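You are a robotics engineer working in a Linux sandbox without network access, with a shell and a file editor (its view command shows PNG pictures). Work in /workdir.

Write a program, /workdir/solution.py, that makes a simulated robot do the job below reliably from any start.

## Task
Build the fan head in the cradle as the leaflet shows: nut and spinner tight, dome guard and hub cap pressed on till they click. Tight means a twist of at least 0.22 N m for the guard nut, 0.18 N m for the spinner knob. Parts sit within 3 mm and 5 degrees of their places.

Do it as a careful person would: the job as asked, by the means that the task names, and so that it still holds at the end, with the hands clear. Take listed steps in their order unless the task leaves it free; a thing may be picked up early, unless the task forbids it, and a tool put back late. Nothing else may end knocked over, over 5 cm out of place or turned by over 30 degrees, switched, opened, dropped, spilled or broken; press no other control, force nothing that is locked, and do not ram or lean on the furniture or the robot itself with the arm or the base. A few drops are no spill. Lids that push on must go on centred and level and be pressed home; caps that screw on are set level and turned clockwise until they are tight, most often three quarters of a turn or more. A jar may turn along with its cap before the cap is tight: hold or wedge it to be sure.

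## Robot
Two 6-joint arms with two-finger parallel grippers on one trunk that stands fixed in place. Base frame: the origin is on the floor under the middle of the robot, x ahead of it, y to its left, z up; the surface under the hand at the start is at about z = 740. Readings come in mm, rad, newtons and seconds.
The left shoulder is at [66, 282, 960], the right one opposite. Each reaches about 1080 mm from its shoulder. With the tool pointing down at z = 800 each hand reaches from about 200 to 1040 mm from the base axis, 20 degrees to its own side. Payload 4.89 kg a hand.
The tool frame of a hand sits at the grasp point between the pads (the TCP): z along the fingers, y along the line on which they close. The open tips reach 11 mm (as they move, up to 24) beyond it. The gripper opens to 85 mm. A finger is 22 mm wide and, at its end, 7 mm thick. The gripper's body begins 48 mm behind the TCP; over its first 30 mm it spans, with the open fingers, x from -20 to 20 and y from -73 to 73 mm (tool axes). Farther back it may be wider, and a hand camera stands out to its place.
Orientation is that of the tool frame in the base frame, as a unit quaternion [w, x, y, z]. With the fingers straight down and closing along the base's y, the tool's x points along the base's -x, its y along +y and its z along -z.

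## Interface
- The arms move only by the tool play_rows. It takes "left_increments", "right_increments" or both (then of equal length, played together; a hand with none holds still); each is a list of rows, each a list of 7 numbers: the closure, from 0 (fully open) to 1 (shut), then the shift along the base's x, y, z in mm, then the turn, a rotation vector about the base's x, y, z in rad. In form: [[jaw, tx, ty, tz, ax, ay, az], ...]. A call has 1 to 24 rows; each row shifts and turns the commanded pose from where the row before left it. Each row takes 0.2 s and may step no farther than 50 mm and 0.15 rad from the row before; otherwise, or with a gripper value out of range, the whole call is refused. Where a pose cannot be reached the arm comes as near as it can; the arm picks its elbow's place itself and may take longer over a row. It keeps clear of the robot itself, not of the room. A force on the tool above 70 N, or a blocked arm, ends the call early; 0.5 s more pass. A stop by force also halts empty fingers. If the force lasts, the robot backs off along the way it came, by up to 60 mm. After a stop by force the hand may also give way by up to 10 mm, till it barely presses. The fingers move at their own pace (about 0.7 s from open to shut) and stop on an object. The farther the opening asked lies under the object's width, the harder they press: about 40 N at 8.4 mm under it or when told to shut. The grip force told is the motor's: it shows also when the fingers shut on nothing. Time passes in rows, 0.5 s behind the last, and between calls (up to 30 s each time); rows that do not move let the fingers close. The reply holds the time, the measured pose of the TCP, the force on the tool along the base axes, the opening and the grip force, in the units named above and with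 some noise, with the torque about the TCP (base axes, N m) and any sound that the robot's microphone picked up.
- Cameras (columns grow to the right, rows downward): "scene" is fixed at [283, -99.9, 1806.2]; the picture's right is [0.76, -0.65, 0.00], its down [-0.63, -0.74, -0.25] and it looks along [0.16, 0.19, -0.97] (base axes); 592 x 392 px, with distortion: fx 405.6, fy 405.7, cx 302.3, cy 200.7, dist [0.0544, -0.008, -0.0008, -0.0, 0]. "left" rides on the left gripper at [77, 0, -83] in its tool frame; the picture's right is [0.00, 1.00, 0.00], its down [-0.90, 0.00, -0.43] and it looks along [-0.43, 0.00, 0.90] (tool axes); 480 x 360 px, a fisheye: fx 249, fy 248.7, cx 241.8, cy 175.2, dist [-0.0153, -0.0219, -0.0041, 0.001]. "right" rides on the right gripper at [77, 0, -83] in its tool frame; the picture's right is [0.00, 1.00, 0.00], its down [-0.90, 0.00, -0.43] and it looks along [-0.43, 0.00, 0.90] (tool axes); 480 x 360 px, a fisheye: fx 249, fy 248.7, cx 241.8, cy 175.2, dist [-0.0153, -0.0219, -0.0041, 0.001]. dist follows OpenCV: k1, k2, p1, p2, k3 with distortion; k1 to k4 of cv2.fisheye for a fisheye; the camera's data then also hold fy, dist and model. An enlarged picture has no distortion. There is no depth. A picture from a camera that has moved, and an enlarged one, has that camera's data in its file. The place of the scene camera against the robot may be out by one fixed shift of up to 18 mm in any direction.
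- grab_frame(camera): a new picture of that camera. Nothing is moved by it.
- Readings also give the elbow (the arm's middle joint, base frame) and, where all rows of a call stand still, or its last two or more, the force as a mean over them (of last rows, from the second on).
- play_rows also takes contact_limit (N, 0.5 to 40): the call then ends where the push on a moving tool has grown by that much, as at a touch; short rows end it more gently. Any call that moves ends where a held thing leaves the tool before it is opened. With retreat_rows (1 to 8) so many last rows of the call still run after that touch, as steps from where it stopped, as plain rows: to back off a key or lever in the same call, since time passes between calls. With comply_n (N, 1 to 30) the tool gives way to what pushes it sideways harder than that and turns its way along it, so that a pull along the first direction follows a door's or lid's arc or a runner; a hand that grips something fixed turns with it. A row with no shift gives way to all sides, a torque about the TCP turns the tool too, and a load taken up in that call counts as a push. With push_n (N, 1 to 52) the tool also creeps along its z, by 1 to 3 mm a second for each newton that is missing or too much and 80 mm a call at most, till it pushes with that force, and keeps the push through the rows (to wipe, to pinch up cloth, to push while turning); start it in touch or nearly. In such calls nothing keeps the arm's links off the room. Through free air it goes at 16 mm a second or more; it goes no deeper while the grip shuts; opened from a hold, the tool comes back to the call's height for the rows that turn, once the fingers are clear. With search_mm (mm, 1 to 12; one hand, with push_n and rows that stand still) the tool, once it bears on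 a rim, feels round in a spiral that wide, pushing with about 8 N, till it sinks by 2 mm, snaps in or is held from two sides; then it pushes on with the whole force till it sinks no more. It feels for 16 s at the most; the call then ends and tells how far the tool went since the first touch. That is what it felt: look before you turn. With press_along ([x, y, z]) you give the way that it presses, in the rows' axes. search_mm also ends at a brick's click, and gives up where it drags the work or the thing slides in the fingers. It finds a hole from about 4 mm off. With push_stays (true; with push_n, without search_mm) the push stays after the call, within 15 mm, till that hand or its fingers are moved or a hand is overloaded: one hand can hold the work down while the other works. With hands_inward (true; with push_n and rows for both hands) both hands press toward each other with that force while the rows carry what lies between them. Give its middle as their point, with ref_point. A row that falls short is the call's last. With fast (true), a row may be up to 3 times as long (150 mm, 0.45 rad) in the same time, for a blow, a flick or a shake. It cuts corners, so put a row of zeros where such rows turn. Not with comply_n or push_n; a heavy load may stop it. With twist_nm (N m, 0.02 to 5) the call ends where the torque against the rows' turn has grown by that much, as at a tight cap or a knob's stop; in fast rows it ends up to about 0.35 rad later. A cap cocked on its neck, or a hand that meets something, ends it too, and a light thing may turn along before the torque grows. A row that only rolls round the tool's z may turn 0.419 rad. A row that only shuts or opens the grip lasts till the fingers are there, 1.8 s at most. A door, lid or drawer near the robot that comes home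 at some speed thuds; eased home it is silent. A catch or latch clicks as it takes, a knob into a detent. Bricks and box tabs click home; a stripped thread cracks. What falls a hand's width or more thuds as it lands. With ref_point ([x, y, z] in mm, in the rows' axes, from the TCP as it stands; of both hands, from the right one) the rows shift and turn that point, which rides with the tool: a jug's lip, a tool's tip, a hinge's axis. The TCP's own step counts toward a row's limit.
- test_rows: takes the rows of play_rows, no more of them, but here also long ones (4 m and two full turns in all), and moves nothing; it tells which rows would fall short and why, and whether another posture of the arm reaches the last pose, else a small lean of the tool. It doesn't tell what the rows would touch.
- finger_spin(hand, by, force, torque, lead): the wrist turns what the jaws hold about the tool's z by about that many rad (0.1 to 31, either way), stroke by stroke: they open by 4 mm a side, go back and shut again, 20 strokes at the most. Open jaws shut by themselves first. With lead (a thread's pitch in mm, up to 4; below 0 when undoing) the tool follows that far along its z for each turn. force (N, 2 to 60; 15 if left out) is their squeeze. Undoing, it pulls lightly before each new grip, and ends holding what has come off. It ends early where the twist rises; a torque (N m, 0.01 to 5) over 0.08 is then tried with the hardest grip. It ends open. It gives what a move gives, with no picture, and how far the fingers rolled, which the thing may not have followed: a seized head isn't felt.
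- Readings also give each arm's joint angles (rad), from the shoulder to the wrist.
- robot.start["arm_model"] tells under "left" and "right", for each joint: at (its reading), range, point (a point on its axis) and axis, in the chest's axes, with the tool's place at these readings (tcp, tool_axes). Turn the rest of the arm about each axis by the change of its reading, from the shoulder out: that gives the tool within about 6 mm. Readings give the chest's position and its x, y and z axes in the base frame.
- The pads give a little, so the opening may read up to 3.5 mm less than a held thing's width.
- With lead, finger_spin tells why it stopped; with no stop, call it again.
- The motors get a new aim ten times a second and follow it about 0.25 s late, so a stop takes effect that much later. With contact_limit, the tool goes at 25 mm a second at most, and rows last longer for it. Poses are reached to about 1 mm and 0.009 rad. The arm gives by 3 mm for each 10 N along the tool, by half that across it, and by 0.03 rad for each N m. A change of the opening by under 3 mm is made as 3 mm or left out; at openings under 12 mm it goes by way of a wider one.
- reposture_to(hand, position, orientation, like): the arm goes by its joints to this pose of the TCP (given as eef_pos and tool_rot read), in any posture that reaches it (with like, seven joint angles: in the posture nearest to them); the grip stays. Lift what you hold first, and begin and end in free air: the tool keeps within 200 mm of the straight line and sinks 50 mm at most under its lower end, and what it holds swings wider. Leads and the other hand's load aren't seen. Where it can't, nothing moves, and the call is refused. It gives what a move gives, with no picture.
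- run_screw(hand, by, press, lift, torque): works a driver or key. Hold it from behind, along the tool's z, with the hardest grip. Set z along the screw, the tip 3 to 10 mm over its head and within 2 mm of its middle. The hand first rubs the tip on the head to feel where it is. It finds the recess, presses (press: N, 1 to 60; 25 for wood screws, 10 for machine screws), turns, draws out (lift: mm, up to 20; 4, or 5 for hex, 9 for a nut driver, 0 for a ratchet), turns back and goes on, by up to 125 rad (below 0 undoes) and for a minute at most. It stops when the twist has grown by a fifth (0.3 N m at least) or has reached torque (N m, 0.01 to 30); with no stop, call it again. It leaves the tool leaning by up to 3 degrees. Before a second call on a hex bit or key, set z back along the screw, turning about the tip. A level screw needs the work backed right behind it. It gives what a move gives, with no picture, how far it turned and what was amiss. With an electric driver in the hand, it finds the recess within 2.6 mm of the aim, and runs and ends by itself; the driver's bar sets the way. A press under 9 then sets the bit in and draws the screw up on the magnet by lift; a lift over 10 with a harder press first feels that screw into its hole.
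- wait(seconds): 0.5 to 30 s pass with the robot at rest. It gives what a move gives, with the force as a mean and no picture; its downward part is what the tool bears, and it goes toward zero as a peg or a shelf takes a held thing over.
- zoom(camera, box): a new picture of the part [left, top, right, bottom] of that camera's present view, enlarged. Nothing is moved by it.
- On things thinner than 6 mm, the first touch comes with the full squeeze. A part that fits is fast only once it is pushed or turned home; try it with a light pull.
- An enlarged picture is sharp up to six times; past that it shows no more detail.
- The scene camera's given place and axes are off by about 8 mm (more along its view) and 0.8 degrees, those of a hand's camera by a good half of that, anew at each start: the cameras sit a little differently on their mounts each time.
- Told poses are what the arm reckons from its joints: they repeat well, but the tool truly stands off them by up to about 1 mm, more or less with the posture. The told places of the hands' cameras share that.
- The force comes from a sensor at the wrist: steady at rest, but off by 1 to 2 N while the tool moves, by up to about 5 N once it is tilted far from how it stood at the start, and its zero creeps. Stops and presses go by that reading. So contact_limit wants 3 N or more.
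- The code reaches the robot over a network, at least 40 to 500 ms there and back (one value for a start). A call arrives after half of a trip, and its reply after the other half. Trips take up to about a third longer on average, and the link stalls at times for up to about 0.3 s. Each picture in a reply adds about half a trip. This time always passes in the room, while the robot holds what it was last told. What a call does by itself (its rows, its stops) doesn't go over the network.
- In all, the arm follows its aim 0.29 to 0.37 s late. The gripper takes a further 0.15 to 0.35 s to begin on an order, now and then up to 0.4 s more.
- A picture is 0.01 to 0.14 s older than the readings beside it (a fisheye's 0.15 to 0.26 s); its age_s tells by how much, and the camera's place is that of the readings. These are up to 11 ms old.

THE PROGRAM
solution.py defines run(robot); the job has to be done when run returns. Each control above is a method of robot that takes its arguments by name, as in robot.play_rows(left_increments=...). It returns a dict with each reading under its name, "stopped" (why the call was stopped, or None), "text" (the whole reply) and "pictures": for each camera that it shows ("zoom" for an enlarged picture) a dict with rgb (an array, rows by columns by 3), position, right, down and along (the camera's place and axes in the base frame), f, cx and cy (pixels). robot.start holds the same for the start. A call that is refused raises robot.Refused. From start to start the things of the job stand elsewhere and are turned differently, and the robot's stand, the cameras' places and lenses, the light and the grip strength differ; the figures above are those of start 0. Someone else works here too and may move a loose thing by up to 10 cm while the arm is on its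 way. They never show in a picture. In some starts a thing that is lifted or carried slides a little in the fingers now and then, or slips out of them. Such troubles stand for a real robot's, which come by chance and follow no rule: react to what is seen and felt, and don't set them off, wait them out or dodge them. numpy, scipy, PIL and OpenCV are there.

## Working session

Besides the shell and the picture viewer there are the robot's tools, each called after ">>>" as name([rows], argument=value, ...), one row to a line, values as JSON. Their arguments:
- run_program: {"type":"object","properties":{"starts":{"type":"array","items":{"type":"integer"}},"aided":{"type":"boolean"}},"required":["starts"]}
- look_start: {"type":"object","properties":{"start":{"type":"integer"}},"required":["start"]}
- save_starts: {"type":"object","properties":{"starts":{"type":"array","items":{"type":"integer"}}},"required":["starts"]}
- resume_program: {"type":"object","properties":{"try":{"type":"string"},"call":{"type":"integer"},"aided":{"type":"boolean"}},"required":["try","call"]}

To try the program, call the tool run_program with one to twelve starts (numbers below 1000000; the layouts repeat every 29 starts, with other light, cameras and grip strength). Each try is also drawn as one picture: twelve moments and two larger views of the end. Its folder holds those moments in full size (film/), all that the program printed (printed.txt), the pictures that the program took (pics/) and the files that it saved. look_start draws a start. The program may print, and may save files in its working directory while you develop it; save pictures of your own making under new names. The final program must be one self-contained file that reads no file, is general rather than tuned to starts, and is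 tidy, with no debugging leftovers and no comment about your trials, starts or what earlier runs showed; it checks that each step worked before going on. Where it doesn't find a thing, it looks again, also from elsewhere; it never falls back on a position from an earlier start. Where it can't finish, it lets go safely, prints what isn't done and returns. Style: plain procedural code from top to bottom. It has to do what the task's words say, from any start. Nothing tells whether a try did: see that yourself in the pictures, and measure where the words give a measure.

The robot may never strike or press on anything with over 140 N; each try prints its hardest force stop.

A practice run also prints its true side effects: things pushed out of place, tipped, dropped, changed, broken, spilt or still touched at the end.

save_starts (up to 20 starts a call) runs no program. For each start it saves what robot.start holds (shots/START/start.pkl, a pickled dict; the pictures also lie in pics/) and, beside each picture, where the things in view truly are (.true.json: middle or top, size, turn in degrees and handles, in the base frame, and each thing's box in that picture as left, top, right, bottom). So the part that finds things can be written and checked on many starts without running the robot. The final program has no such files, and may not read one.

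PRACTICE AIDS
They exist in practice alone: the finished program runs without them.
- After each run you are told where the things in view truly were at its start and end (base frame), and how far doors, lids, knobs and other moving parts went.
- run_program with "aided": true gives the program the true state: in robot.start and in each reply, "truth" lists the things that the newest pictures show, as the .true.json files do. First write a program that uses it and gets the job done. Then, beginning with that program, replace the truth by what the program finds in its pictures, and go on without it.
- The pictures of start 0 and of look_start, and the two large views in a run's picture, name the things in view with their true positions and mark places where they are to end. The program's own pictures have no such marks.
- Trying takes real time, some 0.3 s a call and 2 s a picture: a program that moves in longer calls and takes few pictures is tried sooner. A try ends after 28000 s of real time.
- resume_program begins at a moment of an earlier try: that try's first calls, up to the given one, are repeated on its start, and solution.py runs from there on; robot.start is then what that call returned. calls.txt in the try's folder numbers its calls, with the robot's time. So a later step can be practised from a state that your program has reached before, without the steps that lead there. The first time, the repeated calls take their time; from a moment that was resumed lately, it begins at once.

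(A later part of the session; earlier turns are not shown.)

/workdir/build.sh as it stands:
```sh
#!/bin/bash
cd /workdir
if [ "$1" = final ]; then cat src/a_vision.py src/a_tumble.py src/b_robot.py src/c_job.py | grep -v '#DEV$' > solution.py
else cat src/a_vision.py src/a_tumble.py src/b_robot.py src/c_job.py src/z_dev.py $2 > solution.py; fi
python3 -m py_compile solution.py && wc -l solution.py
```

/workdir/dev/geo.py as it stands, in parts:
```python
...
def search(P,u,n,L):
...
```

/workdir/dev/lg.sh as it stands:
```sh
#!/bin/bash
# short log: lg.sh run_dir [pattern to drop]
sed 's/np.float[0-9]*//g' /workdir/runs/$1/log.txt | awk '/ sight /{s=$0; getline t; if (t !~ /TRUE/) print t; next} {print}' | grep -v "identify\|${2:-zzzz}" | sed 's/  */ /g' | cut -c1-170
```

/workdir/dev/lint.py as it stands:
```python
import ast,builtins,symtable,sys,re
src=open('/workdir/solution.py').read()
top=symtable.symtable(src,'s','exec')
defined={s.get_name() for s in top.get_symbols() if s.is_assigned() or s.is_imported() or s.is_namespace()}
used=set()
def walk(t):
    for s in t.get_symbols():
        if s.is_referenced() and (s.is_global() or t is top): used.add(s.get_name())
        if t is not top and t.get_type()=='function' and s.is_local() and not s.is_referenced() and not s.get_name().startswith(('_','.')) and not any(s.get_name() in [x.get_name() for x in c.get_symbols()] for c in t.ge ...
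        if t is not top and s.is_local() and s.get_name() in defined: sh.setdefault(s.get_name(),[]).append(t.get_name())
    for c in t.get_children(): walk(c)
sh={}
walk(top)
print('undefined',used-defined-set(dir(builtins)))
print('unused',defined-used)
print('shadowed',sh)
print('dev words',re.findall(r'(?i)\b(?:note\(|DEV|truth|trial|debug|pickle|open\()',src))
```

```bash
cd /workdir && export OMP_NUM_THREADS=1 && python3 dev/margins.py '042*,044*,046*' | sed 's/np.float64//g' | cut -c1-190; for s in 83 85; do dev/lg.sh 046_start$s 'test \|HELD\|TRUE\|shares\|in hand' | cut -c1-130 | head -34; done
```

```text
calib 64 [0.91 0.92 0.93 0.93 0.93]
inspect motor 33 share [0.77 0.88 0.88] off [0.49 0.52 0.61] z [1.13 1.22 2.89] tilt [0.67 0.76 0.92]
inspect bowl guard 32 share [0.78 0.78 0.79] off [1.1  1.1  1.27] z [0.65 0.72 0.75] tilt [0.33 0.39 0.41]
inspect guard nut 31 share [0.71 0.75 0.84] off [0.59 0.59 0.69] z [0.68 0.68 0.76] tilt [0.75 0.76 0.94]
inspect impeller 31 share [0.91 0.91 0.92] off [0.64 0.65 0.69] z [0.42 0.45 0.54] tilt [0.49 0.54 0.57]
inspect spinner knob 31 share [0.98 0.98 0.98] off [0.57 0.57 0.65] z [0.73 0.88 1.04] tilt [0.42 0.46 0.54]
inspect dome guard 30 share [0.82 0.82 0.82] off [0.61 0.65 0.86] z [0.38 0.38 0.48] tilt [0.26 0.27 0.28]
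inspect hub cap 30 share [0.88 0.88 0.88] off [0.87 0.89 0.97] z [1.23 1.28 1.45] tilt [1.43 1.51 1.54]
sight spinner knob 138 true min [0.92 0.92 0.92 0.92] false max [(0.02, 79, 0), (0.19, 71, 0), (0.38, 81, 0), (0.48, 84, 0)]
sight motor 70 true min [0.77 0.83 0.83 0.85] false max []
sight bowl guard 91 true min [0.55 0.64 0.71 0.75] false max [(0.16, 83, 0), (0.17, 76, 0), (0.21, 84, 0), (0.26, 57, 0)]
sight guard nut 106 true min [0.65 0.65 0.66 0.68] false max [(0.45, 107, 0), (0.7, 98, 0)]
sight impeller 68 true min [0.86 0.86 0.86 0.87] false max [(0.16, 64, 0), (0.22, 70, 0)]
sight dome guard 62 true min [0.75 0.79 0.8  0.82] false max []
sight hub cap 83 true min [0.8  0.8  0.8  0.83] false max [(0.08, 98, 0), (0.17, 88, 0)]
ident dome guard 32 best min [0.97 0.97 0.97 0.97] 2nd max [0.29 0.32 0.35] gap [0.62 0.68 0.69]
ident bowl guard 32 best min [0.96 0.97 0.97 0.97] 2nd max [0.25 0.25 0.25] gap [0.71 0.73 0.74]
ident impeller 32 best min [0.87 0.88 0.89 0.9 ] 2nd max [0.47 0.47 0.47] gap [0.43 0.44 0.45]
ident motor 32 best min [0.84 0.85 0.86 0.93] 2nd max [0.52 0.53 0.53] gap [0.33 0.36 0.38]
ident guard nut 32 best min [0.63 0.66 0.67 0.69] 2nd max [0.55 0.57 0.6 ] gap [0.11 0.21 0.21]
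ident hub cap 32 best min [0.92 0.95 0.95 0.95] 2nd max [0.6  0.61 0.64] gap [0.33 0.38 0.38]
ident spinner knob 32 best min [0.94 0.94 0.94 0.94] 2nd max [0.6  0.63 0.64] gap [0.33 0.33 0.35]
seat motor 32 [-0.2 -0.1 -0.1] 0.2 [0.7 0.9 1.1 1.1] caught 0
seat bowl guard 32 [-3.3 -3.3 -3. ] -1.9 [-1.  -1.  -0.8 -0.6] caught 0
seat guard nut 31 [-1.5 -1.2 -1.1] -0.6 [-0.4 -0.2 -0.2  0. ] caught 0
seat impeller 31 [-0.6 -0.6 -0.6] -0.3 [0.  0.  0.1 0.3] caught 0
seat spinner knob 31 [-0.8 -0.6 -0.6] -0.2 [0.  0.1 0.1 0.7] caught 0
seat dome guard 30 [-0.2 -0.2 -0.2] 0.1 [0.4 0.5 0.6 0.6] caught 0
seat hub cap 30 [-0.6 -0.5 -0.4] -0.2 [0.  0.1 0.8 0.9] caught 0
[ 36.8] calibrated left [439.68 20.91 740. ] 0.0 0.93 [-1. -3.2 1.72 -2.11 3.12 4.77]
[ 64.9] calibrated right [439.58 20.38 740. ] 0.11 0.96 [-4.6 -1.46 8.38 7.63 1.53 -7.23]
[ 91.7] moving spinner knob from [501.7 31.4 740. ]
[ 102.5] grasp spinner knob [507.32 30.9 768.18 0. 0.4 0. ] room 9.23
[ 122.6] set down spinner knob lean 0.4 at [576.43 130.48 768.68 0. 0.4 0. ]
[ 141.5] grasp spinner knob [570.55 131.29 765.78 0. -0. 0. ] room 15.67
[ 160.3] set down spinner knob lean -0.0 at [569.41 130.31 766.4 0. -0. 0. ]
[ 179.6] grasp motor [320.92 271.16 822.09 0. -0. 0. ] room 72.27
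[ 201.7] ! play_rows ['stopped in row 6 (left hand): the held thing left the tool; the commanded pose is now the measured one']
[ 201.7] SLIPPED motor [418.36 64.47 791.2 ]
[ 244.3] grasp motor [356.36 185.73 822.09 0. 0. 0. ] room 59.27
[ 275.0] seat push from [-0.07 -0.22 9.58]
[ 277.4] seat motor [0. 0. 0.] foot 9.1 of 8 at [-0.28 -0.11 9.08] F [-1.9, -1.2, 9.8]
[ 285.6] inspect motor [ 0.09 -0.15 0.58] [ 0.06 -0.33] 0.94
[ 291.4] grasp bowl guard [502.69 215.88 795.13 0. -0. 0. ] room 43.52
[ 328.3] seat bowl guard [0. 0. 0.] foot 60.9 of 63 at [ 0.42 -1.16 60.86] F [0.2, -1.6, 0.6]
[ 334.5] inspect bowl guard [ 0.38 0.07 -0.13] [-0.3 -0.08] 0.82
[ 339.7] grasp guard nut [326.43 105.81 764.43 0. -0. -0.35] room 11.97
[ 375.1] seat guard nut [0. 0. 0.] foot 73.5 of 74 at [ 0.08 -0.03 73.51] F [0.5, -1.0, 0.9]
[ 435.1] MOVED guard nut [440. 20. 820. 0.] -> [441. 21. 817. 0.] [810.0, 823.0]
[ 435.1] spin fingers rolled: 15.708; strokes: 6 [440. 20.1 830.5 0. -0.01 -3.13]
[ 499.8] MOVED guard nut [441. 21. 817. 0.] -> [440. 20. 814. 0.] [807.0, 820.0]
[ 499.8] spin fingers rolled: 15.708; strokes: 6 [439.7 20.1 830.8 0.01 0.01 -3.14]
[ 546.7] spin fingers rolled: 6.388; strokes: 5; stopped: the twist at the wrist rose to the torque asked for [439.6 20.3 832.6 0.
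[ 551.8] inspect guard nut [-0.13 0.07 -0.29] [ 0.28 -0.24] 0.91
[ 562.4] grasp impeller [ 272.21 -141.46 782.18 0. -0. 0. ] room 32.68
[ 574.9] MOVED fan impeller [ 272. -142. 754. 0.] -> [ 325. -181. 754. 0.] [740.0, 768.0]
[ 574.9] MISSED impeller False [ 0.39 -0.14 21.62 -0. -0. 0. ] 46.0
[ 616.3] grasp impeller [ 323.98 -180.79 782.18 0. -0. 0. ] room 32.68
[ 650.0] seat impeller [0. 0. 0.] foot 81.9 of 82 at [-0.04 -0.35 81.87] F [-0.4, 0.6, 0.1]
[ 655.8] inspect impeller [-0.02 -0.1 0.26] [ 0.33 -0.1 ] 0.99
[ 666.7] grasp spinner knob [570.77 130.96 765.78 0. 0. -0.17] room 15.67
[ 695.5] seat spinner knob [0. 0. 0.] foot 116.0 of 116 at [ -0.57 -0.16 115.96] F [0.1, 0.3, 0.1]
[ 754.4] MOVED spinner knob [440. 20. 864. 0.] -> [440. 21. 861. 0.] [853.0, 870.0]
[ 46.0] calibrated left [439.22 20.5 740. ] -0.11 0.98 [ 0.89 1.04 -4.23 -17.81 0.32 0.14]
[ 82.8] calibrated right [439.59 19.85 740. ] -0.01 0.97 [-5.06 3.73 -0.35 -0.63 -1.15 5.61]
[ 118.7] moving spinner knob from [429.7 91.3 740. ]
[ 130.4] grasp spinner knob [429.68 89.96 765.78 0. -0. -1.57] room 9.12
[ 157.1] set down spinner knob lean 0.0 at [419.43 189.42 765.81 -0. 0. 0.17]
[ 190.7] grasp motor [547.35 81.98 822.09 0. 0. 0. ] room 56.27
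[ 229.7] seat motor [0. 0. 0.] foot 8.1 of 8 at [0.39 0.52 8.12] F [-0.3, -0.1, -2.0]
[ 237.8] inspect motor [-0.19 0.07 1.03] [-0.07 -0.04] 0.98
[ 245.7] grasp bowl guard [513.46 209.5 795.13 0. -0. 0. ] room 43.52
[ 260.9] MOVED bowl guard [514. 288. 759. 0.] -> [557. 235. 759. 0.] [740.0, 779.0]
[ 260.9] MISSED bowl guard False [-0.46 0. 22.17 -0. 0. -0. ] 28.3
[ 325.0] grasp bowl guard [556.13 156.61 795.13 0. -0. 0. ] room 43.52
[ 371.2] seat bowl guard [0. 0. 0.] foot 60.8 of 63 at [ 0.09 -0.86 60.8 ] F [-0.6, -1.2, 2.7]
[ 373.0] MOVED bowl guard [440. 20. 824. 3.] -> [440. 21. 822. 0.] [803.0, 842.0]
[ 379.2] inspect bowl guard [0.41 0.76 0.56] [-0.13 0.08] 0.79
[ 386.2] grasp guard nut [258.74 126.69 764.43 0. -0. 0. ] room 16.8
[ 429.9] seat guard nut [0. 0. 0.] foot 73.6 of 74 at [ 0.18 0.04 73.56] F [-0.7, 0.5, 0.8]
[ 490.2] MOVED guard nut [440. 20. 820. 0.] -> [440. 20. 817. 0.] [810.0, 823.0]
[ 490.2] spin fingers rolled: 15.708; strokes: 6 [439.4 20.4 831.4 -0.01 -0. -3.13]
[ 556.2] MOVED guard nut [440. 20. 817. 0.] -> [440. 20. 814. 0.] [807.0, 820.0]
[ 556.2] spin fingers rolled: 15.708; strokes: 6 [440.4 20.2 832.4 0.01 0.01 -3.15]
[ 604.3] spin fingers rolled: 6.388; strokes: 5; stopped: the twist at the wrist rose to the torque asked for [439.7 19.9 831.5 0.
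[ 610.3] inspect guard nut [ 0.51 0.04 -0.29] [0.08 0.59] 0.89
[ 623.9] grasp impeller [286.16 -26.24 782.18 0. -0. 0. ] room 30.37
[ 669.6] seat impeller [0. 0. 0.] foot 81.6 of 82 at [ 0.12 -0.38 81.56] F [0.1, 1.0, 0.7]
[ 677.1] inspect impeller [ 0.05 -0.09 -0.09] [0.44 0.07] 0.97
[ 690.5] grasp spinner knob [419.35 189.88 765.78 0. -0. 0. ] room 12.03
[ 726.1] seat spinner knob [0. 0. 0.] foot 115.9 of 116 at [ 0.01 0.49 115.85] F [-1.6, 0.2, -0.6]
[ 784.7] MOVED spinner knob [440. 20. 864. 0.] -> [440. 20. 861. 0.] [853.0, 870.0]
[ 784.7] spin fingers rolled: 15.708; strokes: 6 [440. 20.1 876.8 -0.01 -0.01 -3.14]
[ 847.6] spin fingers rolled: 15.708; strokes: 6 [439.7 19.9 877.3 0.01 0.01 -3.14]
[ 894.5] spin fingers rolled: 6.388; strokes: 5; stopped: the twist at the wrist rose to the torque asked for [439.6 20.2 879.3 -0
[ 900.9] inspect spinner knob [-0.34 0.01 0.59] [0.07 0.03] 1.0
[ 913.7] grasp dome guard [ 491.68 -192.13 803.96 0. -0. 0. ] room 56.77
```

```bash
cd /workdir && for d in runs/04[246]_*; do sed 's/np.float[0-9]*//g' $d/log.txt | grep -A1 "sight guard nut" | grep -B1 "TRUE" | paste - - 2>/dev/null | python3 -c "
import sys,re,numpy as np
for l in sys.stdin:
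    m=re.search(r'sight guard nut \[(.*?)\].*TRUE \(\[(.*?)\]',l)
    if m and np.linalg.norm(np.array(m[1].split(),float)[:2]-np.array(m[2].split(','),float))>3: print('$d',re.sub(' +',' ',l.strip())[:200])
"; done; dev/lg.sh 046_start93 'test \|HELD\|TRUE\|shares\|in hand' | cut -c1-130 | sed -n 1,16p
```

```text
runs/046_start93 [ 218.2] sight guard nut [298.73 61.15 740. ] 0.0 [0.38, 0.38, 0.45]	 TRUE ([364.0, -24.0], [740.0, 753.0], 'tilt', 0, 'yaw', 132.0)
[ 36.9] calibrated left [539.1 -30.53 740. ] 0.05 0.97 [ 0.55 -0.12 2.24 0.12 -6.18 -3.41]
[ 65.8] calibrated right [540.81 -30.67 740. ] 0.01 0.96 [-3.23 3.37 0.12 -2.79 0.97 15.34]
[ 103.6] grasp motor [347.35 145.64 822.09 0. 0. 0. ] room 59.27
[ 136.2] seat motor [0. 0. 0.] foot 8.3 of 8 at [-0.5 0.33 8.29] F [0.2, 0.8, -2.2]
[ 142.8] inspect motor [-0.25 0.1 0.44] [-0.24 0.35] 0.96
[ 148.3] grasp bowl guard [506.74 58.45 795.13 0. -0. -0.17] room 20.35
[ 185.5] seat bowl guard [0. 0. 0.] foot 60.3 of 63 at [-0.02 -0.92 60.33] F [0.1, -0.6, 2.6]
[ 186.8] MOVED bowl guard [540. -30. 824. 3.] -> [540. -30. 822. 0.] [803.0, 842.0]
[ 192.0] inspect bowl guard [-0.18 -0.05 0.03] [-0.29 -0.16] 0.82
[ 197.7] grasp guard nut [326.96 61.76 764.43 0. -0. 0. ] room 16.8
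[ 210.7] MOVED guard nut [327. 62. 746. 0.] -> [364. -24. 746. 0.] [740.0, 753.0]
[ 210.7] MISSED guard nut False [-0.16 -0.46 24.07 -0. -0.01 0. ] 56.3
[ 259.1] grasp guard nut [365.67 -25.14 764.43 0. -0. 1.05] room 16.8
[ 297.0] seat guard nut [0. 0. 0.] foot 73.4 of 74 at [-0.07 0.04 73.35] F [-0.6, -1.0, 1.1]
[ 368.7] MOVED guard nut [539. -30. 820. 0.] -> [540. -30. 817. 0.] [810.0, 823.0]
[ 368.7] spin fingers rolled: 15.708; strokes: 7 [541.6 -30.8 833.2 0.01 0.01 0.01]
```

```bash
cd /workdir && grep -l "MISSED guard nut" runs/04[246]_*/log.txt; for f in $(grep -l "MISSED guard nut" runs/042_*/log.txt); do echo $f; sed 's/np.float[0-9]*//g; s/  */ /g' $f | grep -A1 "guard nut" | grep -v "test \|^--" | cut -c1-150 | head -30; done
```

```text
runs/046_start93/log.txt
```

```bash
cd /workdir && grep -A1 "sight guard nut" runs/04[246]_*/log.txt | sed 's/np.float[0-9]*//g; s/  */ /g' | python3 -c "
import sys,re,numpy as np
L=sys.stdin.read().split('\n')
for a,b in zip(L,L[1:]):
    m=re.search(r'sight guard nut \[(.*?)\]',a); t=re.search(r'TRUE \(\[(.*?)\]',b)
    if m and t and np.linalg.norm(np.array(m[1].split(),float)[:2]-np.array(t[1].split(','),float))>3: print(a[:150],b[-70:])
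"
```

```text
runs/046_start93/log.txt:[ 210.7] sight guard nut [314.71 60.26 740. ] 0.0 [0.39, 0.66, 0.7] og.txt- TRUE ([364.0, -24.0], [740.0, 753.0], 'tilt', 0, 'yaw', 132.0)
runs/046_start93/log.txt:[ 218.2] sight guard nut [298.73 61.15 740. ] 0.0 [0.38, 0.38, 0.45] og.txt- TRUE ([364.0, -24.0], [740.0, 753.0], 'tilt', 0, 'yaw', 132.0)
```

```bash
cd /workdir && ./build.sh final && cp solution.py dev/final_v3.py && python3 dev/lint.py; awk 'length>120' solution.py | wc -l; grep -n "note(\|watch(\|keep(\|open(\|pickle\|truth\|DEV\|print(" solution.py; sed -n 1,270p solution.py
```

```text
1365 solution.py
unused local fourfold pieces
unused local match far
unused local match facing
unused local match scale
unused local best_near pic
unused local best_near channel
unused local best_near outline
unused local candidates channel
unused local candidates outline
unused local misfit place
unused local misfit turn
unused local refine name
unused local evidence channel
unused local evidence shaded
unused local evidence centre
unused local evidence across
unused local ranked points
unused local locate coarse
unused local locate fine
unused local rows_along hand
unused local taken name
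unused local obstacles turn
unused local obstacles place
unused local obstacles foot
unused local fit_cradle pic
unused local identify outline
unused local survey centre
unused local survey yaw
unused local survey sign
unused local resting_points highest
unused local resting_points least
unused local seek height
unused local hand_points link
unused local first_in_reach least
unused local choose_grasp avoided
unused local carrying_height hand
unused local carrying_height offset
unused local carrying_height turn
unused local carrying_height reach
unused local fit_held channel
undefined set()
unused {'run', 'FIGURES'}
shadowed {'mount': ['prepare'], 'places': ['match', 'best_near', 'candidates'], 'name': ['best_near', 'candidates', 'trace', 'refine', 'unhidden', 'blobs', 'agreement', 'anneal', 'ranked', 'locate', 'lowest', 'top_of', 'taken', 'obstacles', 'open_places', 'identify', 'survey', 'sight', 'stands', 'resting_points', 'seek', 'find_again', 'hold_for', 'grasps', 'choose_grasp', 'roomy', 'free_spots', 'release_pose', 'take', 'still_held', 'carrying_height', 'carry', 'set_down', 'stand_up', 'clear_bowl', 'pick', 'make_room', 'fit_held', 'in_hand', 'pose_for', 'seat', 'tighten', 'press', 'inspect', 'put_on', 'install', 'run', 'genexpr']}
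dev words []
0
1360:        print('The fan head is built: nut and spinner are tight, dome guard and hub cap have clicked.')
1362:        print(f'Stopped: {trouble}. Not done: ' + ', '.join(name for name in PARTS if name not in done))
"""Builds the fan head in its cradle, in the leaflet's order.

The hand cameras find the cradle and the parts by their outlines; the cradle also serves to
calibrate each camera. Every part is measured in the hand, lowered by touch, screwed or pressed
home where it has to be, and checked in a picture. A part that has been moved or has fallen is
looked for, stood up and taken anew. Lengths are in mm, angles in rad.
"""
import itertools

import cv2
import numpy as np
from scipy.spatial.transform import Rotation

TABLE = 740.0
UP = np.array([0.0, 0.0, 1.0])
NAN = np.float32('nan')


# ---------------------------------------------------------------- outlines of the standing parts

def rot(vector):
    return Rotation.from_rotvec(vector).as_matrix()


def about_z(angle):
    return rot([0, 0, angle])


def elements(base, out, near, far):
    """Edge elements in a part's frame (z from its foot), five vectors each: where the edge shows
    when its wall faces the camera, where it shows when the wall faces away, the direction out of
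    the part, the wall's normal and the edge's direction. near and far are (distance along out, height)."""
    base, out = np.broadcast_arrays(np.array(base, float), np.array(out, float))
    (a, low), (b, high) = near, far or near
    wall = (high - low) * out + (a - b) * UP
    return np.stack([base + a * out + low * UP, base + b * out + high * UP, out, wall, np.cross(UP, out)], axis=1)


def ring(count, near, far=None, hole=False):
    """The elements of a round wall."""
    angle = (np.arange(count) + 0.5) * 2 * np.pi / count
    out = np.stack([np.cos(angle), np.sin(angle), 0 * angle], axis=1)
    if hole:
        return elements([0, 0, 0], -out, (-near[0], near[1]), far and (-far[0], far[1]))
    return elements([0, 0, 0], out, near, far)


def side(count, half, near, far=None, hole=False):
    """The elements of a straight wall that runs along y."""
    base = np.outer(np.linspace(-half, half, count), [0, 1, 0])
    if hole:
        return elements(base, [-1, 0, 0], (-near[0], near[1]), far and (-far[0], far[1]))
    return elements(base, [1, 0, 0], near, far)


def fourfold(*pieces):
    return np.vstack([piece @ about_z(k * np.pi / 2).T for k in range(4) for piece in pieces])


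def blade():
    """The rim of one of the impeller's pitched blades."""
    angle = np.radians(np.arange(-135, 136, 15))[:, None]
    radii = [24.6, 25.1, 25.5, 24.7, 24.8, 26.1, 26.7, 26.3, 25, 24.3]
    radius = np.interp(abs(angle), np.radians(np.arange(0, 136, 15)), radii)
    out = np.hstack([np.cos(angle), np.sin(angle), 0 * angle])
    pitch = (7.1 * np.sin(angle) - 1.85 * np.sin(2 * angle)) * UP
    return elements([41, 0, 9.7] + radius * out + pitch, out, (0, -1), (0, 1))


def vents():
    """The five black slots in a side of the motor; they show only from the front."""
    edges = [((y + s * 1.05, z), (-s, 0)) for y in range(-10, 11, 5) for s in (-1, 1) for z in (34, 39.5, 45)]
    edges += [((y, 39.4 + s * 8.3), (0, -s)) for y in range(-10, 11, 5) for s in (-1, 1)] * 2
    return np.array([[(25, *at), (np.nan,) * 3, (0, *out), (1, 0, -0.15), (0, -out[1], out[0])] for at, out in edges])


# Per thing: the picture channel in which it stands out, whether its yaw shows, and its outline.
LOOKS = {
    'cradle': ('black', True, fourfold(
        side(10, 16, (33.9, 8), (33.9, 32)), side(10, 16, (25.6, 8), (25.6, 28), hole=True))),
    'motor': ('light', True, fourfold(side(12, 17, (24.85, 53)))),
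    'held motor': ('light', True, fourfold(vents(), side(8, 16, (24.85, 53)), side(8, 16, (25, 1.2), (24.85, 53)))),
    'bowl guard': ('light', False, np.vstack([
        ring(40, (27.05, 2.5)), ring(24, (10.2, 2.5), hole=True),
        ring(24, (59.5, 3.4)), ring(24, (56.3, 3.4), hole=True),
        ring(30, (83.6, 29), (80, 38.3)), ring(30, (76.7, 38.3), hole=True)])),
    'guard nut': ('dark', False, np.vstack([
        ring(60, (20.4, 0), (20, 11.5)), ring(20, (10.3, 0), (10.3, 12.2), hole=True)])),
    'impeller': ('blue', True, fourfold(blade())),
    'spinner knob': ('red', False, ring(48, (13.05, 0), (13.05, 12))),
    'dome guard': ('light', False, np.vstack([
        ring(40, (21.8, 50)), ring(30, (51.4, 39.3)), ring(30, (48.1, 39.3), hole=True),
        ring(30, (83.8, 11.1)), ring(30, (80.1, 11.1), hole=True)])),
    'hub cap': ('blue', False, ring(60, (18, 0), (18, 10.3))),
}
ON_TABLE = {'motor': 'bright', 'guard nut': 'grey'}  # the channels that tell these from shadows on the table


# ---------------------------------------------------------------- finding outlines in pictures

def prepare(shot, mount):
    """A picture with its camera's pose corrected by mount, and the channels made from it.
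    A channel is high on the things that it is named for, and blank where it can tell nothing."""
    u, _, vt = np.linalg.svd(np.array([shot['right'], shot['down'], shot['along']], float).T)
    rgb = cv2.GaussianBlur(np.asarray(shot['rgb'], np.float32), (0, 0), 0.8)
    r, g, b = (c - np.median(c) for c in np.log(rgb + 12).transpose(2, 0, 1))
    light, tint = (r + g + b) / 3, b - (r + g) / 2
    coloured = (abs(tint) > 0.25) | (abs(r - g) > 0.15)
    gaudy = cv2.dilate(np.uint8(coloured | (light > 0.33)), np.ones((5, 5)))
    pic = {'eye': np.array(shot['position'], float), 'axes': u @ vt, 'f': float(shot['f']),
           'centre': np.array([shot['cx'], shot['cy']], float), 'rgb': rgb,
           'light': light / 0.1, 'dark': -light / 0.1, 'black': -light / 0.3, 'bright': np.maximum(light, 0) / 0.2,
           'grey': np.where(gaudy, NAN, (2 * tint - light) / 0.12),
           'slate': np.where(coloured, NAN, np.maximum(2 * tint - light, 0) / 0.25),
           'red': (r - g) / 0.3, 'ruddy': np.maximum(r - g, 0) / 0.3, 'blue': (b - r) / 0.3}
    return remount(pic, mount)


def remount(pic, change):
    """The picture with its camera shifted and turned in its own axes."""
    return dict(pic, eye=pic['eye'] + pic['axes'] @ change[:3], axes=pic['axes'] @ rot(change[3:]))


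def project(pic, points):
    seen = (points - pic['eye']) @ pic['axes']
    return seen[..., :2] / seen[..., 2:] * pic['f'] + pic['centre']


def sample(image, columns, rows):
    return cv2.remap(image, np.float32(columns), np.float32(rows), cv2.INTER_LINEAR, borderValue=(np.nan,) * 3)


def finger_reach(opening):
    """How far the finger tips stand beyond the TCP at an opening."""
    return np.sqrt(57.15 ** 2 - (opening / 2 - 5.5) ** 2) - 32.9


def in_view(pic, points):
    """Which points lie in the picture and not behind the fingers."""
    pixels = project(pic, points)
    clear = ((pixels > 3) & (pixels < np.array(pic['rgb'].shape[1::-1]) - 4)).all(axis=1)
    tcp, axes, opening = pic['tool']
    eye, points = (pic['eye'] - tcp) @ axes, (points - tcp) @ axes
    for x in (11, 0, -11):
        _, y, z = (eye + (points - eye) * ((x - eye[0]) / np.minimum(points[:, :1] - eye[0], -1e-6))).T
        back, beside = finger_reach(opening) + 1 - z, abs(y) - opening / 2
        clear &= ~((points[:, 0] < x + 2) & (back > 0) & (beside > -1) & (beside < 14 + 0.75 * back))
    return clear


def match(pic, channel, outline, places, turn, gap):
    """For each of the places, the share of the outline that the picture shows there."""
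    near, far, out, wall, _ = np.float32(outline @ turn.T @ pic['axes']).transpose(1, 0, 2)
    scores = []
    for block in np.array_split(np.float32((places - pic['eye']) @ pic['axes']), len(places) // 500 + 1):
        facing = block @ wall.T + (near * wall).sum(axis=1) < 0
        seen = [block[:, k, None] + np.where(facing, near[:, k], far[:, k]) for k in range(3)]
        sides = []
        for step in (-gap * out, gap * out):
            scale = pic['f'] / (seen[2] + step[:, 2])
            pixels = [(seen[k] + step[:, k]) * scale + float(pic['centre'][k]) for k in range(2)]
            sides.append(sample(pic[channel], *pixels))
        scores.append(np.nan_to_num(np.tanh(sides[0] - sides[1])).mean(axis=1))
    return np.concatenate(scores)


def grid(reach, step, axes=((1, 0, 0), (0, 1, 0))):
    ticks = np.arange(-reach, reach + step / 2, step)
    return np.stack(np.meshgrid(ticks, ticks), axis=-1).reshape(-1, 2) @ np.array(axes, float)


def best_near(pic, name, place, yaw):
    """The best (score, place, yaw) of a standing thing within a few mm and degrees of a guess."""
    channel, has_yaw, outline = LOOKS[name]
    places = place + grid(4, 0.8)
    tries = [(match(pic, ON_TABLE.get(name, channel), outline, places, about_z(a), 1.6), a)
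             for a in yaw + np.radians(np.arange(-8, 9, 2) if has_yaw else [0])]
    scores, yaw = max(tries, key=lambda t: t[0].max())
    return scores.max(), places[scores.argmax()], yaw


def candidates(pic, name, places, count=3):
    """The likeliest of the places for a standing thing, as (score, place, yaw), best first."""
    channel, has_yaw, outline = LOOKS[name]
    places = places[in_view(pic, places)]
    if len(places) == 0:
        return []
    yaws = np.radians(np.arange(0, 90, 10) if has_yaw else [0])
    scores = np.array([match(pic, ON_TABLE.get(name, channel), outline, places, about_z(yaw), 2.5) for yaw in yaws])
    found = []
    for _ in range(count):
        k, i = np.unravel_index(scores.argmax(), scores.shape)
        scores[:, np.linalg.norm(places - places[i], axis=1) < 12] = -1
        found.append(best_near(pic, name, places[i], yaws[k]))
    return sorted(found, key=lambda f: -f[0])


def showing(pic, outline, place, turn):
    """The points of an outline as the camera sees it, in the thing's frame."""
    near, far, _, wall, _ = outline.transpose(1, 0, 2)
    return np.where((((pic['eye'] - place) @ turn - near) * wall).sum(axis=1, keepdims=True) > 0, near, far)


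def trace(pic, name, place, turn, window):
    """The picture's edges within a window across the outline: the outline's points, the edges'
    pixels, their normals scaled to mm, and how many points were in view."""
    channel, _, outline = LOOKS[name]
    own = showing(pic, outline, place, turn)
    visible = in_view(pic, place + own @ turn.T)
    if not visible.any():
        return own[:0], np.zeros((0, 2)), np.zeros((0, 2)), 0
    own, out, way = own[visible], outline[visible, 2], outline[visible, 4]

    # Colours along a short line across the outline at each of its points.
    points = place + own @ turn.T
    pixels = project(pic, points)
    along = project(pic, points + 0.1 * way @ turn.T) - pixels
    along /= np.linalg.norm(along, axis=1, keepdims=True)
    across = along[:, ::-1] * [1, -1]
    across *= np.sign(((project(pic, points + 0.1 * out @ turn.T) - pixels) * across).sum(axis=1, keepdims=True))
    scale = pic['f'] / np.linalg.norm(place - pic['eye'])
    half = int(max(5, 2 * window * scale))
    ticks = np.arange(-half - 2, half + 3) / 2
    lines = [(pixels + k * along)[:, None] + across[:, None] * ticks[:, None] for k in (-1.5, 0, 1.5)]
    colour, level = (sum(sample(pic[c], at[..., 0], at[..., 1]) for at in lines) / 3 for c in ('rgb', channel))

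    # On each line the steepest step near its middle, to a fraction of a pixel.
    slope = np.nan_to_num(np.linalg.norm(colour[:, 2:] - colour[:, :-2], axis=2))
    left, middle, right = slope[:, :-2], slope[:, 1:-1], slope[:, 2:]
    peak = (middle >= left) & (middle > right) & (middle > 1.5) & (level[:, 4:] < level[:, :-4])
    merit = peak * np.sqrt(middle) * np.exp(-0.5 * (ticks[2:-2] / (0.35 * half)) ** 2)
    best = np.arange(len(own)), merit.argmax(axis=1)
    bend = np.minimum(left[best] - 2 * middle[best] + right[best], -1e-6)
    offset = ticks[2:-2][best[1]] + 0.25 * (left[best] - right[best]) / bend
    good = peak[best]
    return own[good], (pixels + across * offset[:, None])[good], across[good] / scale, len(own)


def changed(pics, place, turn, basis, change):
    """The pictures, place and turn after a shift along and a turn about the basis' axes and a change of the mount."""
    return [remount(pic, change[6:]) for pic in pics], place + basis @ change[:3], rot(basis @ change[3:6]) @ turn


def misfit(traces, pics, place, turn):
    """How far the traced edges lie off the outline of a thing at that pose."""
    return np.concatenate([((project(pic, place + own @ turn.T) - pixels) * normals).sum(axis=1)
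                           for pic, (own, pixels, normals, _) in zip(pics, traces)])


def refine(pics, name, place, turn, slack, basis=np.eye(3)):
    """Fits a thing's pose to the edges in the pictures. slack holds how far the guess may be off:
    shifts along and turns about the basis' axes and, if given, six errors of the camera's mount.
    Gives the place, the turn, the share of the outline that fits and the mount's errors."""
    slack = np.pad(np.array(slack, float), (0, 12 - len(slack)))
    guess, x = (pics, place, turn, basis), np.zeros(12)
    for window in (2.5, 1.5, 0.8):
        pics, place, turn = changed(*guess, x * slack)
        traces = [trace(pic, name, place, turn, window) for pic in pics]
        for _ in range(5):
            errors = misfit(traces, *changed(*guess, x * slack))
            nudged = [misfit(traces, *changed(*guess, (x + 1e-3 * e) * slack)) for e in np.eye(12)]
            slopes = np.stack([(other - errors) / 1e-3 for other in nudged], axis=1)
            weighted = slopes.T / (1 + (errors / (0.3 * window)) ** 2) / 0.5 ** 2
            x = x - np.linalg.solve(weighted @ slopes + np.eye(12), weighted @ errors + x)
    pics, place, turn = changed(*guess, x * slack)
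    share = (abs(misfit(traces, pics, place, turn)) < 0.6).sum() / max(20, sum(t[3] for t in traces))
    return place, turn, share, x[6:] * slack[6:]


# ---------------------------------------------------------------- finding a part that lies anyhow
```

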